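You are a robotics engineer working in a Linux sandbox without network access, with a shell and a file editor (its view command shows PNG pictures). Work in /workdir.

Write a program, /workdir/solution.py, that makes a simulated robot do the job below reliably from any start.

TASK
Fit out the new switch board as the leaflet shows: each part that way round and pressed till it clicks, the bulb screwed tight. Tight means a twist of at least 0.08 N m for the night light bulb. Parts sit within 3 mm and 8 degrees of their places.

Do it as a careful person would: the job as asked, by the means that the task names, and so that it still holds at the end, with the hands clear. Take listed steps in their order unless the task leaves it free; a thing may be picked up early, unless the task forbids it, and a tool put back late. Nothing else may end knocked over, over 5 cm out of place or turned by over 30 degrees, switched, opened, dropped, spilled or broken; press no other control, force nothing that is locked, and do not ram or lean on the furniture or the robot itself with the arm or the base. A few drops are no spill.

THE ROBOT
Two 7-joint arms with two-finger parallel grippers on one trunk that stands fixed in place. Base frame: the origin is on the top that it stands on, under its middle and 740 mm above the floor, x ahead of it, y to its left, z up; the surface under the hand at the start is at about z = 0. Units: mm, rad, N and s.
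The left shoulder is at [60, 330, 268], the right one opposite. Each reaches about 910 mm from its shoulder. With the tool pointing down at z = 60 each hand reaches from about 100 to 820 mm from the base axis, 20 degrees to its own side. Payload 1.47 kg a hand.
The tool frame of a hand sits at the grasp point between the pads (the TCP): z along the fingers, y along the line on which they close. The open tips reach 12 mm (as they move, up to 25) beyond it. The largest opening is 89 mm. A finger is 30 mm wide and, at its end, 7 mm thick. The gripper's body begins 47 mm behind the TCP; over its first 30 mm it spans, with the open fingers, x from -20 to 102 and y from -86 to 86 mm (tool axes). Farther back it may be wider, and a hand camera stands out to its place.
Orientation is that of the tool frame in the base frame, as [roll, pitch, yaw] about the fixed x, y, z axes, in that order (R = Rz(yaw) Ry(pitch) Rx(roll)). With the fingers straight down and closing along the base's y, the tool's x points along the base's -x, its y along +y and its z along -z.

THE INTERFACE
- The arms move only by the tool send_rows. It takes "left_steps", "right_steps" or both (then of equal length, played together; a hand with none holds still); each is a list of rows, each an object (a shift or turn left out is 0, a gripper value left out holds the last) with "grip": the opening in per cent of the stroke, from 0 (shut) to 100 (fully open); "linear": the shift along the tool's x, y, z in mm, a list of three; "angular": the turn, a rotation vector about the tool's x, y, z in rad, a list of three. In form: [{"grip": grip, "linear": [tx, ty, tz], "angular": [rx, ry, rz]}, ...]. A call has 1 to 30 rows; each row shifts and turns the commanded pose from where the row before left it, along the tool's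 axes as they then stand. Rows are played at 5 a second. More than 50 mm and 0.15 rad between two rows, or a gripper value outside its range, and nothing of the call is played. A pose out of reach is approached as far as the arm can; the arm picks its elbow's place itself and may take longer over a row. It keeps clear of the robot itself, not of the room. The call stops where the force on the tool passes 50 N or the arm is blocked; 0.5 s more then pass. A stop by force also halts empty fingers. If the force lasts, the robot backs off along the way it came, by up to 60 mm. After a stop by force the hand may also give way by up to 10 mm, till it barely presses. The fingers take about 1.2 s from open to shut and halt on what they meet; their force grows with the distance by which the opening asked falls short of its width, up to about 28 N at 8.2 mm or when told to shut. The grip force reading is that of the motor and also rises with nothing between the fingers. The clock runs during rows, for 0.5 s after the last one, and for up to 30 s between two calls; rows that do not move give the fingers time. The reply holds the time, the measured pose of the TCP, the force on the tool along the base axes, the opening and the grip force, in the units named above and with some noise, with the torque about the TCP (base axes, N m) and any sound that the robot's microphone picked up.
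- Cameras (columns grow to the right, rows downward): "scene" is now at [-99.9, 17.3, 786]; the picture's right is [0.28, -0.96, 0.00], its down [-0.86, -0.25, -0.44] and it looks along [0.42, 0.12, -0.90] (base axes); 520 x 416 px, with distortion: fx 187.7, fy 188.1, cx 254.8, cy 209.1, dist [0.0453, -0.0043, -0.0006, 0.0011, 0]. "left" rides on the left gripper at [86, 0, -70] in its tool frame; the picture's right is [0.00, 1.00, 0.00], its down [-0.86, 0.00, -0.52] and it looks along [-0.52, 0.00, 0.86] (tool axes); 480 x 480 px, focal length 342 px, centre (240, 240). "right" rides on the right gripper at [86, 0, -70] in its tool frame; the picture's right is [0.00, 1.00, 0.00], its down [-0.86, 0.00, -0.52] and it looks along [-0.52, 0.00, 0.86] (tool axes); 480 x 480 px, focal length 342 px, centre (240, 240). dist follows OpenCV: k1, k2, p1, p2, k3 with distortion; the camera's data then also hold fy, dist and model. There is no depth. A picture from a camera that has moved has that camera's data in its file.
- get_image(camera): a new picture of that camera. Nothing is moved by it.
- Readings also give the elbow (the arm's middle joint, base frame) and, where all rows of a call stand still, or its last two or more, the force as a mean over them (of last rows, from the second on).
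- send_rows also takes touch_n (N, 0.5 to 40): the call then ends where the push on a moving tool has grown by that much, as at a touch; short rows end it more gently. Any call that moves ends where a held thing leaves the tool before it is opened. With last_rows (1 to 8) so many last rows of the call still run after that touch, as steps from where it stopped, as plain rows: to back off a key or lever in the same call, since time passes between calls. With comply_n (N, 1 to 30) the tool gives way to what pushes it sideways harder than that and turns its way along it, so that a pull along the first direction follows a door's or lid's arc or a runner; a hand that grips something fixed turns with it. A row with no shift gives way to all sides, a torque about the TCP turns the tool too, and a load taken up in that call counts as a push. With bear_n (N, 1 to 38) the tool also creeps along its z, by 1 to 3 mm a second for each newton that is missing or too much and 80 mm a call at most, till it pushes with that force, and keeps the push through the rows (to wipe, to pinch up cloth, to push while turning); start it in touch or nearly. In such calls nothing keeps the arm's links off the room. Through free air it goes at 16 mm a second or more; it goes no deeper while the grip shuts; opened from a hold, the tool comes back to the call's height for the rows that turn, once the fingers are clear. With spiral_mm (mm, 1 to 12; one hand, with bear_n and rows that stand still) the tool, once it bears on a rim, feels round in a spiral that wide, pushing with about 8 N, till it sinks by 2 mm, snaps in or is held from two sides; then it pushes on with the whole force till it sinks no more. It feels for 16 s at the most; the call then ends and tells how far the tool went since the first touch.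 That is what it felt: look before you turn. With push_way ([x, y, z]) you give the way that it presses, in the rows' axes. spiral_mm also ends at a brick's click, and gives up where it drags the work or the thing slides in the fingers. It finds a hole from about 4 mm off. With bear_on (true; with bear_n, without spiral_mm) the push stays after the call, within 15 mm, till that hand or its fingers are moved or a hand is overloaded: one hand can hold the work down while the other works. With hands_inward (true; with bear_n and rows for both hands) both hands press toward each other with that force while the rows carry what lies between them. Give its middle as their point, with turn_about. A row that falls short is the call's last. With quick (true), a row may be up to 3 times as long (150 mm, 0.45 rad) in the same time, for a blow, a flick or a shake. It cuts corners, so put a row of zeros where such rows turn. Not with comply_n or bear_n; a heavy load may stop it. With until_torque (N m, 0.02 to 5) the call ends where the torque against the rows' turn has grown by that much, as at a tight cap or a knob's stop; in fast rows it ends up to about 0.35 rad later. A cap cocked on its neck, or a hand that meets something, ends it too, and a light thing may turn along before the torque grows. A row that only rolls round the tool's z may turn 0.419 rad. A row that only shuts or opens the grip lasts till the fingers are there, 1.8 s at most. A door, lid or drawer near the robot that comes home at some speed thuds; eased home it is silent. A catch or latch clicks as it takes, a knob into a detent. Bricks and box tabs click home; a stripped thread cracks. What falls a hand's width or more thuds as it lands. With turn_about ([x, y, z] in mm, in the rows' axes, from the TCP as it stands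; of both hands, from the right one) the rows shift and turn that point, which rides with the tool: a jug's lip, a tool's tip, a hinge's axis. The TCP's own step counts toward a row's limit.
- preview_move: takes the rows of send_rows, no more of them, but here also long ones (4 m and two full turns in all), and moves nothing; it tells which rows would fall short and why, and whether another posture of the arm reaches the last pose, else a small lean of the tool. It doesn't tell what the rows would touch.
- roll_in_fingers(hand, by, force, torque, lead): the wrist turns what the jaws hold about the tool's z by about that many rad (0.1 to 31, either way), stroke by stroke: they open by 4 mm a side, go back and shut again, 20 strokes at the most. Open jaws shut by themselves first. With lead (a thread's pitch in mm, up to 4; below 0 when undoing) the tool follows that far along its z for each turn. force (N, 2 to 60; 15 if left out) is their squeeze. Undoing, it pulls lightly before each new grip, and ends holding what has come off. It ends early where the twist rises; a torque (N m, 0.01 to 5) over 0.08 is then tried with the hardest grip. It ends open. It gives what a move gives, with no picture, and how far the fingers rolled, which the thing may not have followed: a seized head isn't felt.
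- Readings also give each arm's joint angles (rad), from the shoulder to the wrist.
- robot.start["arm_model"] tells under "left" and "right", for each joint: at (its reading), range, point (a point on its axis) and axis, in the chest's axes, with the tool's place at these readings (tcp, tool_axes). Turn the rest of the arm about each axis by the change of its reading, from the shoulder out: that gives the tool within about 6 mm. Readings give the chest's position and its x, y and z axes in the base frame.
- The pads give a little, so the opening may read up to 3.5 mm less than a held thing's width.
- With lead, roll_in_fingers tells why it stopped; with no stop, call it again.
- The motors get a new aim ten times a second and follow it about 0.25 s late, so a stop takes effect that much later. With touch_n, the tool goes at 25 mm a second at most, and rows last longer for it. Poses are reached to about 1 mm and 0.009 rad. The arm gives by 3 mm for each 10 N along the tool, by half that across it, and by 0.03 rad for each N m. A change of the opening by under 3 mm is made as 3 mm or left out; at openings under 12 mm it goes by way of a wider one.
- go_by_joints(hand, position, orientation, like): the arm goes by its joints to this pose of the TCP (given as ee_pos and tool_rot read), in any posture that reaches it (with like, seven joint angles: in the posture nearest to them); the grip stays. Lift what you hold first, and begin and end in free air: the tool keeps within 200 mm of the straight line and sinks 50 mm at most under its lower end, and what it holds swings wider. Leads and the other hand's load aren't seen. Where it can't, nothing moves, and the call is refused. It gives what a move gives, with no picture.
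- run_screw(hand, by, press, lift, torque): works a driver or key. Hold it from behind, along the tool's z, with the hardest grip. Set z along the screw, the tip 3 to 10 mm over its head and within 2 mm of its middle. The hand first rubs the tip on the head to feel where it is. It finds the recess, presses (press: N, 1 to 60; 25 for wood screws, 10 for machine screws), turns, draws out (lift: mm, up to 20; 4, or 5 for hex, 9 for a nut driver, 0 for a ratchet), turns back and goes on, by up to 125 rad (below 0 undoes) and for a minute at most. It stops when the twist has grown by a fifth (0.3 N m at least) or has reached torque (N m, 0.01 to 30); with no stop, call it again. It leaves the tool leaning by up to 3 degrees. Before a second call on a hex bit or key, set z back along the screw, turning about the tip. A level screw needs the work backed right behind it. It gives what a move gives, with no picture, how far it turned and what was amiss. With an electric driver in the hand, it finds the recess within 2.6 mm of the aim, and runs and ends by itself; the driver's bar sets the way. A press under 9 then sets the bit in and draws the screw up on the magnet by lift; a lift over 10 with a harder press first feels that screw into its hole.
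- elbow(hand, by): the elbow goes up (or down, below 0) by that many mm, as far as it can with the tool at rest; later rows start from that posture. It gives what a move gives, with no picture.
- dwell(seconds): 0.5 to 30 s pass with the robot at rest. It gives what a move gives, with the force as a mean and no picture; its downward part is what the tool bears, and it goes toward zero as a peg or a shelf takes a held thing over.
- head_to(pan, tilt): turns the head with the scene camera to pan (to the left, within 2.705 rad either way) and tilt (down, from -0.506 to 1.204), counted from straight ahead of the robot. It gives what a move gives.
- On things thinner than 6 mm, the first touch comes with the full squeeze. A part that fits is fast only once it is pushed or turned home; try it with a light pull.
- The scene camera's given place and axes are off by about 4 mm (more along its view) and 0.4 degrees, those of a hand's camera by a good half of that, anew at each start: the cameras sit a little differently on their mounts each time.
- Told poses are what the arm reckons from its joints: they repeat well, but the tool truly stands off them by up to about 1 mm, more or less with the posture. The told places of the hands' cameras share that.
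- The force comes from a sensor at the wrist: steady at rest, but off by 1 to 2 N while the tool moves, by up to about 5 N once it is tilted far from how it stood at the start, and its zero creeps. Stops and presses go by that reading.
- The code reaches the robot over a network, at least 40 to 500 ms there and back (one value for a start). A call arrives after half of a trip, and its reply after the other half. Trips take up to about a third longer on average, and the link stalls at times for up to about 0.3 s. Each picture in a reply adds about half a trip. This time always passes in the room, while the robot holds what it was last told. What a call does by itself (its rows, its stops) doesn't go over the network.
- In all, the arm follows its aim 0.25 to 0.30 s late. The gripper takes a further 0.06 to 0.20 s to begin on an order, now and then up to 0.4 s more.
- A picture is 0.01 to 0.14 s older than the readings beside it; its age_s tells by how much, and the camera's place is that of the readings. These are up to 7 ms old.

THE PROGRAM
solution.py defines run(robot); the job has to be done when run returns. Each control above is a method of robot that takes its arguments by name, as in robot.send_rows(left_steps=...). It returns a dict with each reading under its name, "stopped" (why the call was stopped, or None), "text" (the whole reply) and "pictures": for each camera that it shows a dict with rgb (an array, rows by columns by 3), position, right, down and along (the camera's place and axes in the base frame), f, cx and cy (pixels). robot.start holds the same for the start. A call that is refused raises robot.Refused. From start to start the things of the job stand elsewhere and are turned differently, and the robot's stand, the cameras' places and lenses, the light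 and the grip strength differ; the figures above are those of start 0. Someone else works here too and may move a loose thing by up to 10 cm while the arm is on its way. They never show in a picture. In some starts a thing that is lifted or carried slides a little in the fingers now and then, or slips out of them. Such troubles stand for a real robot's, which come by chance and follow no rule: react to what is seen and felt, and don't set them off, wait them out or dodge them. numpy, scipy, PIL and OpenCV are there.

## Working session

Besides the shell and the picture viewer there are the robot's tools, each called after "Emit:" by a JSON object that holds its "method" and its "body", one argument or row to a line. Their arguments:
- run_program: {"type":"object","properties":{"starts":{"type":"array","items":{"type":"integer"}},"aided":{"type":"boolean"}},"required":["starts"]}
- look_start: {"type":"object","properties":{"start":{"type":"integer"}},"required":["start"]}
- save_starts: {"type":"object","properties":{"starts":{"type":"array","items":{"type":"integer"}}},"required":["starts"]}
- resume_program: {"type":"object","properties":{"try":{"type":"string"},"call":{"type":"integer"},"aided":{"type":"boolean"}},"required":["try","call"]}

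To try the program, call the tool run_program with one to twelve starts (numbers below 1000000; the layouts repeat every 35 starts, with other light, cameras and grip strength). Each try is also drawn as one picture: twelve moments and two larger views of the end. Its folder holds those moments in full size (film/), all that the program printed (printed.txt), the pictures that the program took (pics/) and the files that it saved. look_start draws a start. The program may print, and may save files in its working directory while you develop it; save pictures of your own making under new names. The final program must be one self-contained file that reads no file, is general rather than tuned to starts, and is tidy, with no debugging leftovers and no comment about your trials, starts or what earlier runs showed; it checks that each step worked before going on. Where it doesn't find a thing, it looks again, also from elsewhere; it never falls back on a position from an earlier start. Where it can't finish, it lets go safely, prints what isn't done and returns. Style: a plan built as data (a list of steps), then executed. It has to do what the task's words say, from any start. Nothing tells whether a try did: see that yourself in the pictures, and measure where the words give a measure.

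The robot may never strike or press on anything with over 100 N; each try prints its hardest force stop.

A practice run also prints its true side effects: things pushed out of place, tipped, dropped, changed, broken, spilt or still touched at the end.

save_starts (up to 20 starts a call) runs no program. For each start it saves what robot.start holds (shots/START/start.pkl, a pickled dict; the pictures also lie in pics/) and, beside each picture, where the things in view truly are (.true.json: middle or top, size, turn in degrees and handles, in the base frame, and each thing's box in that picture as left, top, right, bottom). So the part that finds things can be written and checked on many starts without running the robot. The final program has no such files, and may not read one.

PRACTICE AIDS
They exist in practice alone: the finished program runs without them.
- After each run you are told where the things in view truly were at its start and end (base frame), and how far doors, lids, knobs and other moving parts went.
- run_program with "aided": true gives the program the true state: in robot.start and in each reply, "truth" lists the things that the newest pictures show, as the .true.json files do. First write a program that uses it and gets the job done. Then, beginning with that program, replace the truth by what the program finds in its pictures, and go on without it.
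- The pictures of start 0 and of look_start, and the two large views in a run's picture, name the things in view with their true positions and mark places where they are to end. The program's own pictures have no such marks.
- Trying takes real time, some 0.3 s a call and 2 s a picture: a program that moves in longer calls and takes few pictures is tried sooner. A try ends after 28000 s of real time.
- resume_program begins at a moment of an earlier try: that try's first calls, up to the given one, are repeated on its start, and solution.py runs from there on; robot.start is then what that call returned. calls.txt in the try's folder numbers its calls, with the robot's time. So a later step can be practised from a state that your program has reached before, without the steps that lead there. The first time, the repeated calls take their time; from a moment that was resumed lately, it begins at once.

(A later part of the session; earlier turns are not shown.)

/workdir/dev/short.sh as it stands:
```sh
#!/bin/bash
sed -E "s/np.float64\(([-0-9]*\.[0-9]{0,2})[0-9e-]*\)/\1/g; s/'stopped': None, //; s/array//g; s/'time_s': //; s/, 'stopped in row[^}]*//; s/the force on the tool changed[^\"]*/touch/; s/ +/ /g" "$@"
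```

View /workdir/v/a.png

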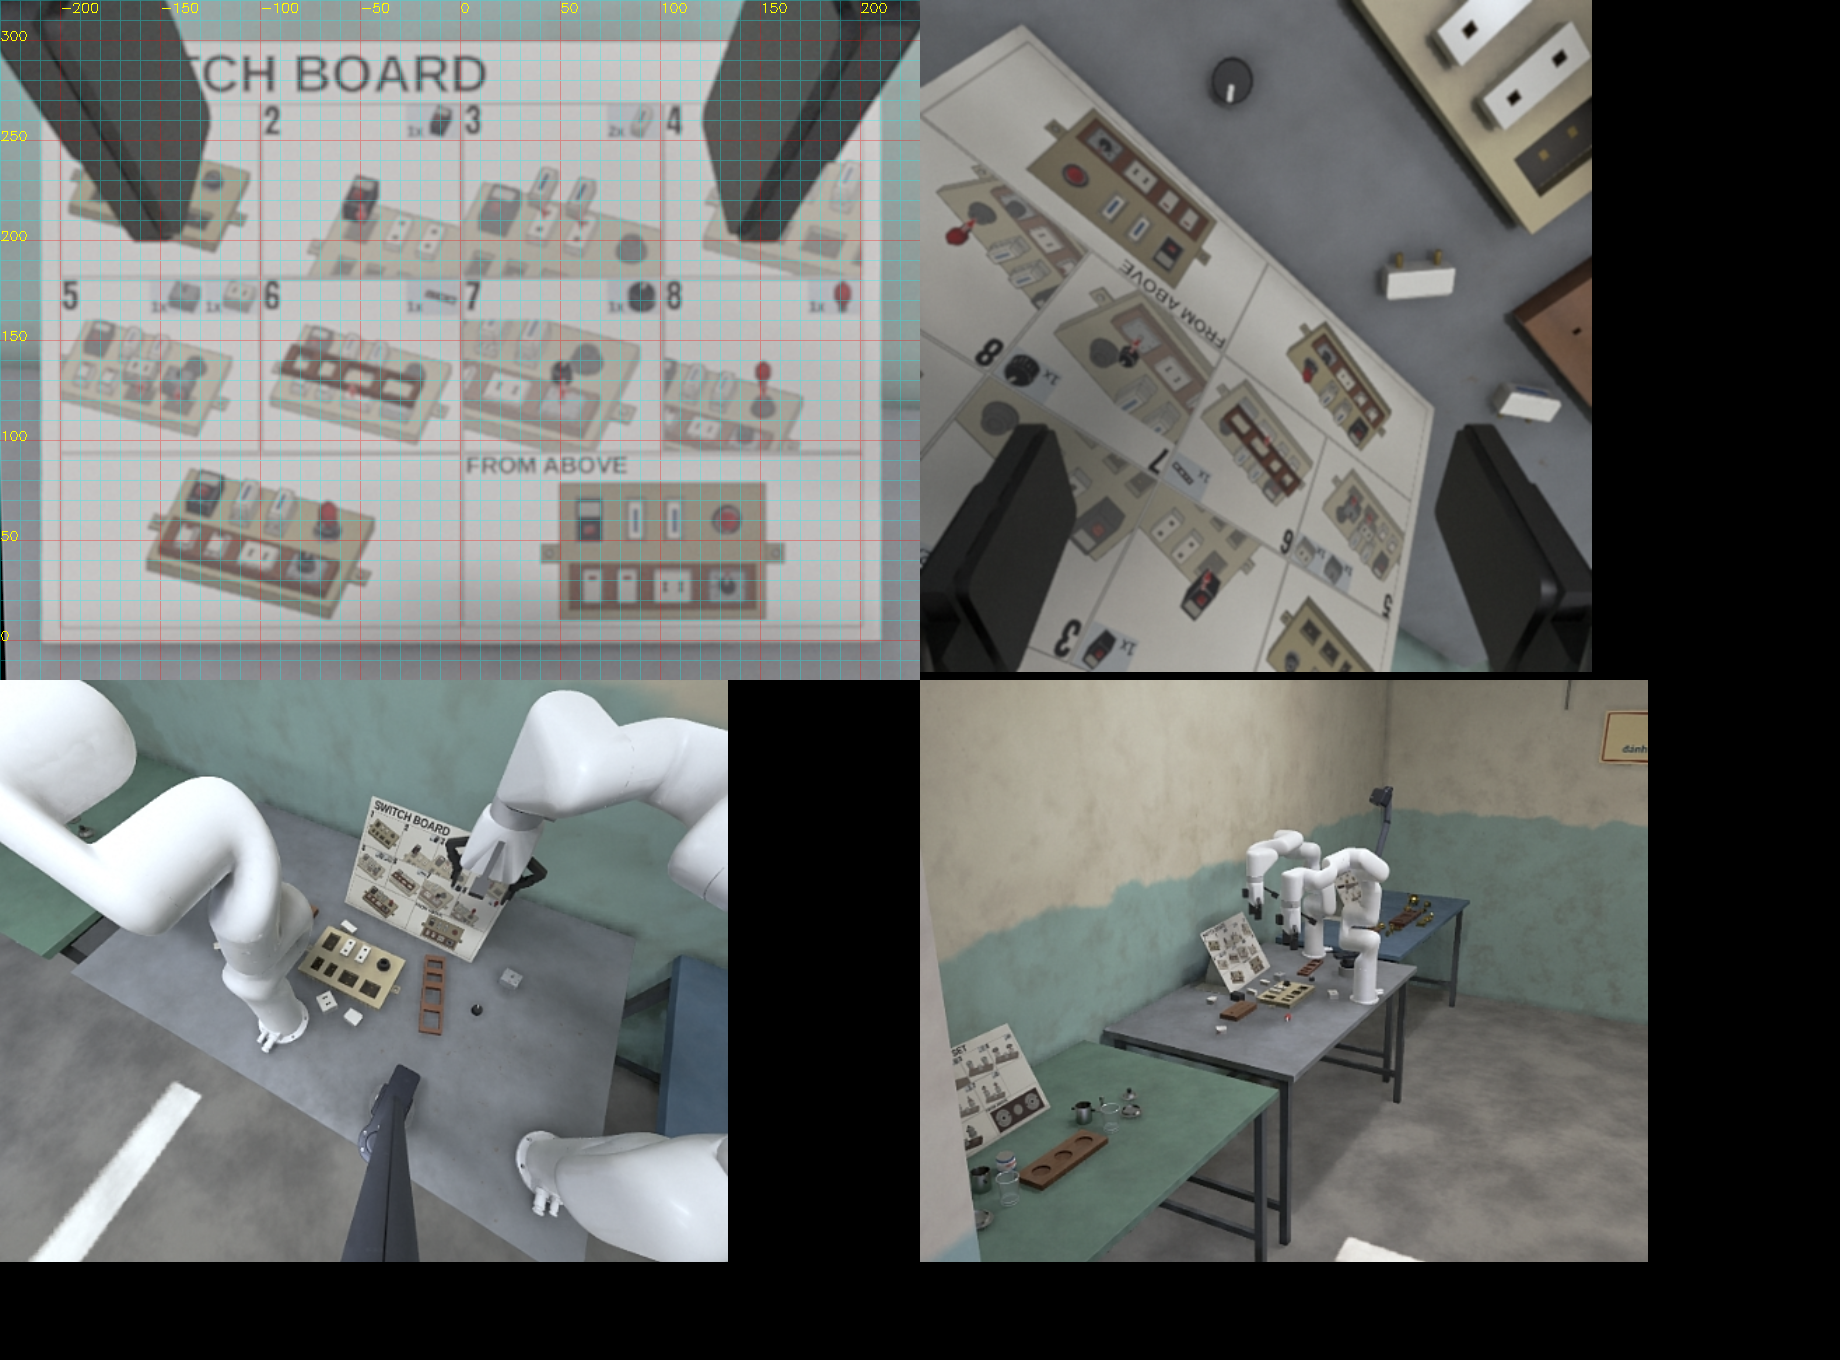

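```bash
cd /workdir && dev/short.sh runs/007_start0/printed.txt | grep -E "=====|bear|TROUBLE|spiral|plan" | sed -E "s/ T \[[^]]*\]//" | cut -c1-170 | head -70; echo; dev/short.sh runs/010_start0/printed.txt | grep -E "=====|bear|TROUBLE|spiral|plan" | sed -E "s/ T \[[^]]*\]//" | cut -c1-170 | head -50
```

```text
===== circuit breaker
 plan [4.41 0.67 0.82] open 70.0 70.0 lean 38.0 cam z -0.61 [-0.61 0.48 0.24 1.83 -0.18 1.5 -0.04] [ 0.33 0.03 0.33 2.55 -1.28 0.98 2.45] 1.1
 bear5 tcp [451.7 221.2 37. ] F [0.9 1.1 6.7] w 0.0 20.9 {36.8} ('part', ([ -0.93, 0.2 , -13.65]), ([ 0.23, 0.25, -0.09]))
 bear10 tcp [451.9 221.2 36.9] F [ 0.2 2.2 11.5] w 0.0 21.3 {38.7} ('part', ([ -1.23, 0.39, -13.7 ]), ([ 0.3 , 0.48, -0.07]))
 bear15 tcp [451.9 221.2 36.9] F [-0.6 2.5 14.2] w 0.0 21.4 {40.5} ('part', ([ -1.23, 0.39, -13.7 ]), ([ 0.3 , 0.48, -0.07]))
 bear20 tcp [451.9 221.2 36.8] F [-2.8 3.3 19.8] w 0.0 20.5 {42.3} ('part', ([ -1.27, 0.36, -13.78]), ([0.3 , 0.54, 0.05]))
 bear26 tcp [451.9 221.1 36.8] F [-4.8 4.3 25.4] w 0.0 21.0 {44.1} ('part', ([ -1.28, 0.43, -13.76]), ([0.3 , 0.65, 0.05]))
 bear33 tcp [451.9 221.1 36.8] F [-7.8 5.3 33.5] w 0.0 21.3 {46.0} ('part', ([ -1.37, 0.42, -13.73]), ([0.3 , 0.77, 0.1 ]))
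===== fuse carrier
 plan [5.02 0.64 0.64] open 62.0 62.0 lean 38.0 cam z -0.61 [ 0.34 0.3 -0.56 2.26 1.54 0.48 1.21] [ 1.05 0.52 -0. 2.2 2.08 -1.07 -0.46] 1.1
TROUBLE go_by_joints was refused: it found no way there; nothing moved
===== switch module
 plan [8.57 0.58 0.89] open 54.0 54.0 lean 38.0 cam z -0.61 [-0.63 0.57 -0.26 1.71 0.52 1.46 0.44] [ 1.04 0.35 -0.08 2.58 1.91 -0.95 -0.27] 1.2
TROUBLE go_by_joints was refused: it found no way there; nothing moved
===== switch module
 plan [6.65 1.07 0.93] open 54.0 54.0 lean 38.0 cam z -0.61 [-0.1 0.65 0.06 1.83 0.5 0.01 2.58] [ 0.73 0.39 0.37 2.56 1.94 -1.12 -0.19] 0.6
TROUBLE go_by_joints was refused: it found no way there; nothing moved
===== socket module
 plan [5.3 1.26 0.47] open 60.0 60.0 lean 45.0 cam z 0.71 [ 1.25 0.19 -1.12 2.43 -0.28 1.3 2.66] [ 1.53 0.51 -1.06 2.1 0.14 1.54 2.65] 3.1
 bear5 tcp [344.1 204.7 61.3] F [-2.6 1.9 3.6] w 45.9 25.4 {138.2} ('part', ([0.08, 1.25, 8.92]), ([ 0.34, -0.2 , -0.13]))
 bear10 tcp [344. 204.8 59.1] F [-2.9 2.3 7.1] w 45.9 25.7 {140.0} ('part', ([-0.04, 1.43, 6.74]), ([ 0.4 , -0.04, -0.13]))
 bear15 tcp [344.4 204.9 57.5] F [-4.4 1.8 13. ] w 45.9 25.8 {141.8} ('part', ([0.21, 1.39, 5.2 ]), ([ 0.63, 0.08, -0.07]))
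 bear20 tcp [344.5 204.9 57. ] F [-5.8 1.8 19.1] w 45.9 25.7 {143.7} ('part', ([0.28, 1.49, 4.77]), ([ 0.86, 0.08, -0.07]))
 bear26 tcp [344.8 204.1 52.1] F [-7.4 0.7 27.2] w 45.9 25.9 {145.5, 'heard': 'snap'} ('part', ([-0.03, 0.67, -0.15]), ([ 0.8 , -0. , -0.04]))
 bear33 tcp [345.1 203.9 51.6] F [-8.6 1.1 32.6] w 45.9 25.9 {147.3} ('part', ([-0.11, 0.27, -0.66]), ([ 0.74, 0.2 , -0. ]))
===== fan speed module
 plan [1.71 0.79 1.48] open 54.0 54.0 lean 0.0 cam z 0.0 [ 1.53 -0.41 -0.5 2.8 -0.29 0.72 0.59] [ 1.34 -0.66 -0.78 2.83 -0.58 0.91 -1.3 ] 3.0
 bear5 tcp [287.8 167.5 61. ] F [-1.1 1. 3.3] w 40.0 26.9 {178.7} ('part', ([-0.22, 0.22, 8.78]), ([-0.36, 0.23, -0.05]))
 bear10 tcp [287.8 167.7 58.8] F [-3.6 2. 9.2] w 40.0 27.6 {180.6} ('part', ([-0.36, 0.08, 6.58]), ([-0.36, 0.23, -0.05]))
 bear15 tcp [287.8 167.8 57.4] F [-5.3 1.9 14. ] w 40.0 27.5 {182.4} ('part', ([-0.39, 0.01, 5.18]), ([-0.36, 0.17, -0.11]))
 bear20 tcp [287.9 167.9 53.8] F [-6.6 5.3 19.2] w 40.0 26.9 {184.2, 'heard': 'snap'} ('part', ([-0.44, 0.01, 1.58]), ([-0.36, 0.06, -0.05]))
 bear26 tcp [288.3 168.1 53.2] F [-9.1 7. 26.2] w 40.0 27.1 {186.1} ('part', ([-0.78, 0.07, 0.98]), ([-0.48, -0.06, 0. ]))
 bear33 tcp [288.3 168. 52.7] F [-11.1 7.9 31.7] w 40.0 27.0 {187.9} ('part', ([-0.88, -0.07, 0.49]), ([-0.76, 0.17, -0.05]))
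===== face frame
 plan [3.03 0.29 1.16] open 70.0 70.0 lean 15.0 cam z -0.26 [ 1.4 0.29 0.28 2.09 -0.33 0.98 -0.61] [ 1.33 -0.64 -0.83 2.8 -0.9 0.98 -1.17] 0.2
 bear5 tcp [337.6 217.3 55.9] F [ 0.3 -0.1 -0.5] w 56.1 27.1 {219.0} ('part', ([ 0.76, -0.49, 4. ]), ([-0.02, -0.18, 0.31]))
 bear10 tcp [337.9 217.2 53.5] F [-2.6 3.4 9.5] w 56.1 26.8 {220.8} ('part', ([ 0.49, -0.18, 1.63]), ([-0.02, 0.05, 0.08]))
 bear15 tcp [337.9 217.1 53.4] F [-5.7 5.7 16.2] w 56.1 26.7 {222.6} ('part', ([ 0.5 , -0.17, 1.55]), ([-0.13, 0.16, 0.11]))
 bear20 tcp [337.9 217.1 53.3] F [-6.8 5.5 19.7] w 56.1 27.3 {224.5} ('part', ([ 0.53, -0.16, 1.44]), ([-0.13, 0.1 , 0.05]))
 bear26 tcp [337.7 217.2 52.4] F [-11.4 7.2 27.7] w 56.1 27.4 {226.3, 'heard': 'snap'} ('part', ([ 0.57, -0.45, 0.55]), ([-0.24, 0.16, 0.14]))
 bear33 tcp [337.7 217.2 51.2] F [-10.1 8.1 32.3] w 56.1 27.5 {228.1} ('part', ([ 0.38, -0.77, -0.58]), ([-0.79, 0.51, 0.23]))
===== fan speed knob
 plan [1.73 0.12 1.32] open 39 39 lean 0.0 cam z 0.0 [ 1.52 -0.08 -0.56 2.57 -0.07 0.64 -1.46] [ 1.2 -0.65 -0.6 2.81 -0.44 0.94 -0.34] 1.7
 bear5 tcp [288. 167.6 78.5] F [-1.4 -1.3 4.6] w 25.1 27.9 {256.9} ('part', ([0.43, 0.9 , 7.38]), ([-0.05, -0.02, 0.34]))
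 bear10 tcp [288.2 167.4 71.5] F [-3.2 -1.1 10.3] w 25.1 28.2 {258.7} ('part', ([0.4 , 1.13, 0.38]), ([-0.15, 0.04, 0.34]))
 bear15 tcp [288.2 167.4 71.4] F [-4.9 -2.5 13. ] w 25.1 27.4 {260.6} ('part', ([0.43, 1.18, 0.28]), ([-0.05, -0.02, 0.34]))
 bear20 tcp [287.9 167.2 69.9] F [-8. -0.1 21.7] w 25.1 27.5 {262.4, 'heard': 'snap'} ('part', ([ 0.81, 1.09, -1.22]), ([-0.07, -0.07, 0.34]))
 bear26 tcp [288. 166.8 66.1] F [-8.8 -0.2 23.2] w 25.1 28.1 {264.2} ('part', ([ 1.02, 1.45, -5.02]), ([-0.07, -0.07, 0.51]))
 bear33 tcp [287.9 166.8 65.2] F [-12.7 3. 32. ] w 25.1 27.9 {266.0} ('part', ([ 1.15, 1.48, -5.92]), ([ 0.13, -0.18, 0.57]))
===== night light bulb
 plan [3.42 0.37 0.61] open 38 38 lean 32.0 cam z -0.53 [-0.02 0.86 -0.22 1.18 -0.04 1.63 -0.39] [-0.1 0.56 0.44 1.84 0.33 1.67 -2.61] 1.4
 bear4 tcp [366.2 117.2 73.6] F [0.7 1.7 2.9] w 23.6 27.9 {296.3} ('part', ([ 1.88, -0.23, 11.64]), ([ 0.01, 0.06, -0.26]))

===== circuit breaker
 plan [4.41 0.67 0.82] open 70.0 70.0 lean 38.0 cam z -0.61 [-0.61 0.48 0.24 1.83 -0.18 1.5 -0.04] [ 0.33 0.03 0.33 2.55 -1.28 0.98 2.45]
 bear8 F [-3.1 1. 14.6] w 56.1 27.6 {31.6} ('part', ([-0.68, 0.81, -1.17]), ([0.13, 0.59, 0.18]))
 bear8 F [-1.2 -0.5 9.4] w 56.1 27.1 {33.5} ('part', ([-0.45, 0.76, -1.13]), ([0.17, 0.36, 0.19]))
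 bear15 F [-1.7 0.4 13.8] w 56.1 27.5 {35.4} ('part', ([-0.58, 0.73, -1.16]), ([0.23, 0.64, 0.22]))
 bear22 F [-6.9 2.5 20.8] w 56.1 26.9 {37.3, 'heard': 'snap'} ('part', ([-0.51, 0.51, -2.16]), ([0.03, 0.64, 0.26]))
===== fuse carrier
 plan [5.02 0.67 0.85] open 62.0 62.0 lean 38.0 cam z -0.61 [-1.3 0.53 1.07 2.41 0.18 -0.03 2.15] [ 0.6 0.02 0.27 2.55 -1.12 1.08 2.48]
 bear8 F [-0.5 -0.9 6. ] w 48.0 27.8 {66.5} ('part', ([0.37, 0.62, 8.26]), ([-0.09, 0.34, 0.01]))
 bear8 F [-0.8 -0.7 6.5] w 48.0 27.5 {68.3} ('part', ([0.35, 0.93, 7.98]), ([-0.09, 0.4 , -0.05]))
 bear15 F [-3.3 0.7 14.7] w 48.0 27.1 {70.3} ('part', ([0.41, 0.96, 7.37]), ([ 0.02, 0.63, -0.02]))
 bear22 F [-5.3 2.3 20.7] w 48.0 27.5 {72.1} ('part', ([0.45, 1.05, 7.28]), ([ 0.26, 0.92, -0.05]))
 bear28 F [-7. 3.3 26.7] w 48.0 27.1 {73.9} ('part', ([0.54, 1.01, 7.15]), ([0.26, 1.09, 0.07]))
 bear36 F [-9.4 5.1 35. ] w 48.0 26.9 {75.8} ('part', ([0.56, 1.02, 7.18]), ([0.33, 1.44, 0.09]))
===== switch module
 plan [6.97 0.53 0.91] open 54.0 48.0 lean 38.0 cam z -0.61 [-0.84 0.55 -0. 1.72 0.4 1.42 0.51] [ 0.81 0.35 0.15 2.58 1.86 -1.01 -0.23]
 bear8 F [ 0.6 -1.4 7.2] w 40.0 28.1 {107.6} ('part', ([-0.27, 0.4 , 7.78]), ([ 0.09, 0.37, -0.02]))
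 bear8 F [ 0.2 -1.6 7.1] w 40.0 28.3 {109.4} ('part', ([-0.13, 0.44, 6.48]), ([ 0.09, 0.37, -0.13]))
 bear15 F [-0.3 -3. 14. ] w 40.0 27.6 {111.4} ('part', ([-0.13, 0.43, 5.38]), ([ 0.37, 0.66, -0.15]))
 bear22 F [-1.8 -1.9 21.7] w 40.0 27.6 {113.2} ('part', ([-0.02, 0.46, 4.45]), ([0.33, 1.12, 0.06]))
 bear28 F [-2.2 -3.3 28.2] w 40.0 28.1 {115.0, 'heard': 'snap'} ('part', ([-0.05, 0.55, 0.33]), ([ 0.29, 1.06, -0.06]))
===== switch module
 plan [6.65 1.08 0.93] open 54.0 54.0 lean 38.0 cam z -0.61 [-0.1 0.65 0.06 1.83 0.5 0.01 2.58] [ 0.73 0.39 0.37 2.56 1.94 -1.12 -0.19]
 bear8 F [ 0.5 -0.3 7.2] w 40.0 27.1 {152.2} ('part', ([ 3.07, -0.51, 11.76]), ([0.02, 0.41, 0.18]))
 bear8 F [ 0.4 -0.1 7.3] w 40.0 27.1 {154.0} ('part', ([ 3.07, -0.51, 11.76]), ([0.02, 0.41, 0.18]))
 spiral F [ 0.9 -1. -1.1] w 40.0 26.5 {'stopped': 'stopped in row 6 (left hand): it sank and bears again, or is held from two sides; the commanded pose is now the measure
stopped in row 6 (left hand): it sank and bears again, or is held from two sides; the commanded pose is now the measured one
 bear15 F [-2. -1.4 15.2] w 40.0 27.5 {161.5} ('part', ([0.03, 0.45, 3.6 ]), ([0.73, 1.39, 0.31]))
 bear22 F [-1.2 -0.9 20.7] w 40.0 26.9 {163.4, 'heard': 'snap'} ('part', ([ 0.06, 0.52, -0.28]), ([0.49, 1.44, 0.22]))
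===== night light bulb
 plan [3.42 0.31 0.61] open 38 38 lean 32.0 cam z -0.53 [-0.15 0.85 -0.01 1.17 -0.16 1.65 -0.29] [-0.1 0.56 0.44 1.84 0.33 1.68 -2.61]
 bear4 F [-1.1 -0.7 2.1] w 23.6 28.7 {193.8} ('part', ([ 1.27, -1.31, 9.6 ]), ([ 0.03, -0.25, 0.26]))
 bear4 F [-1.1 -0.7 2.7] w 23.6 28.2 {195.6} ('part', ([ 1.2 , -1.33, 9.64]), ([-0.01, -0.13, 0.26]))
```

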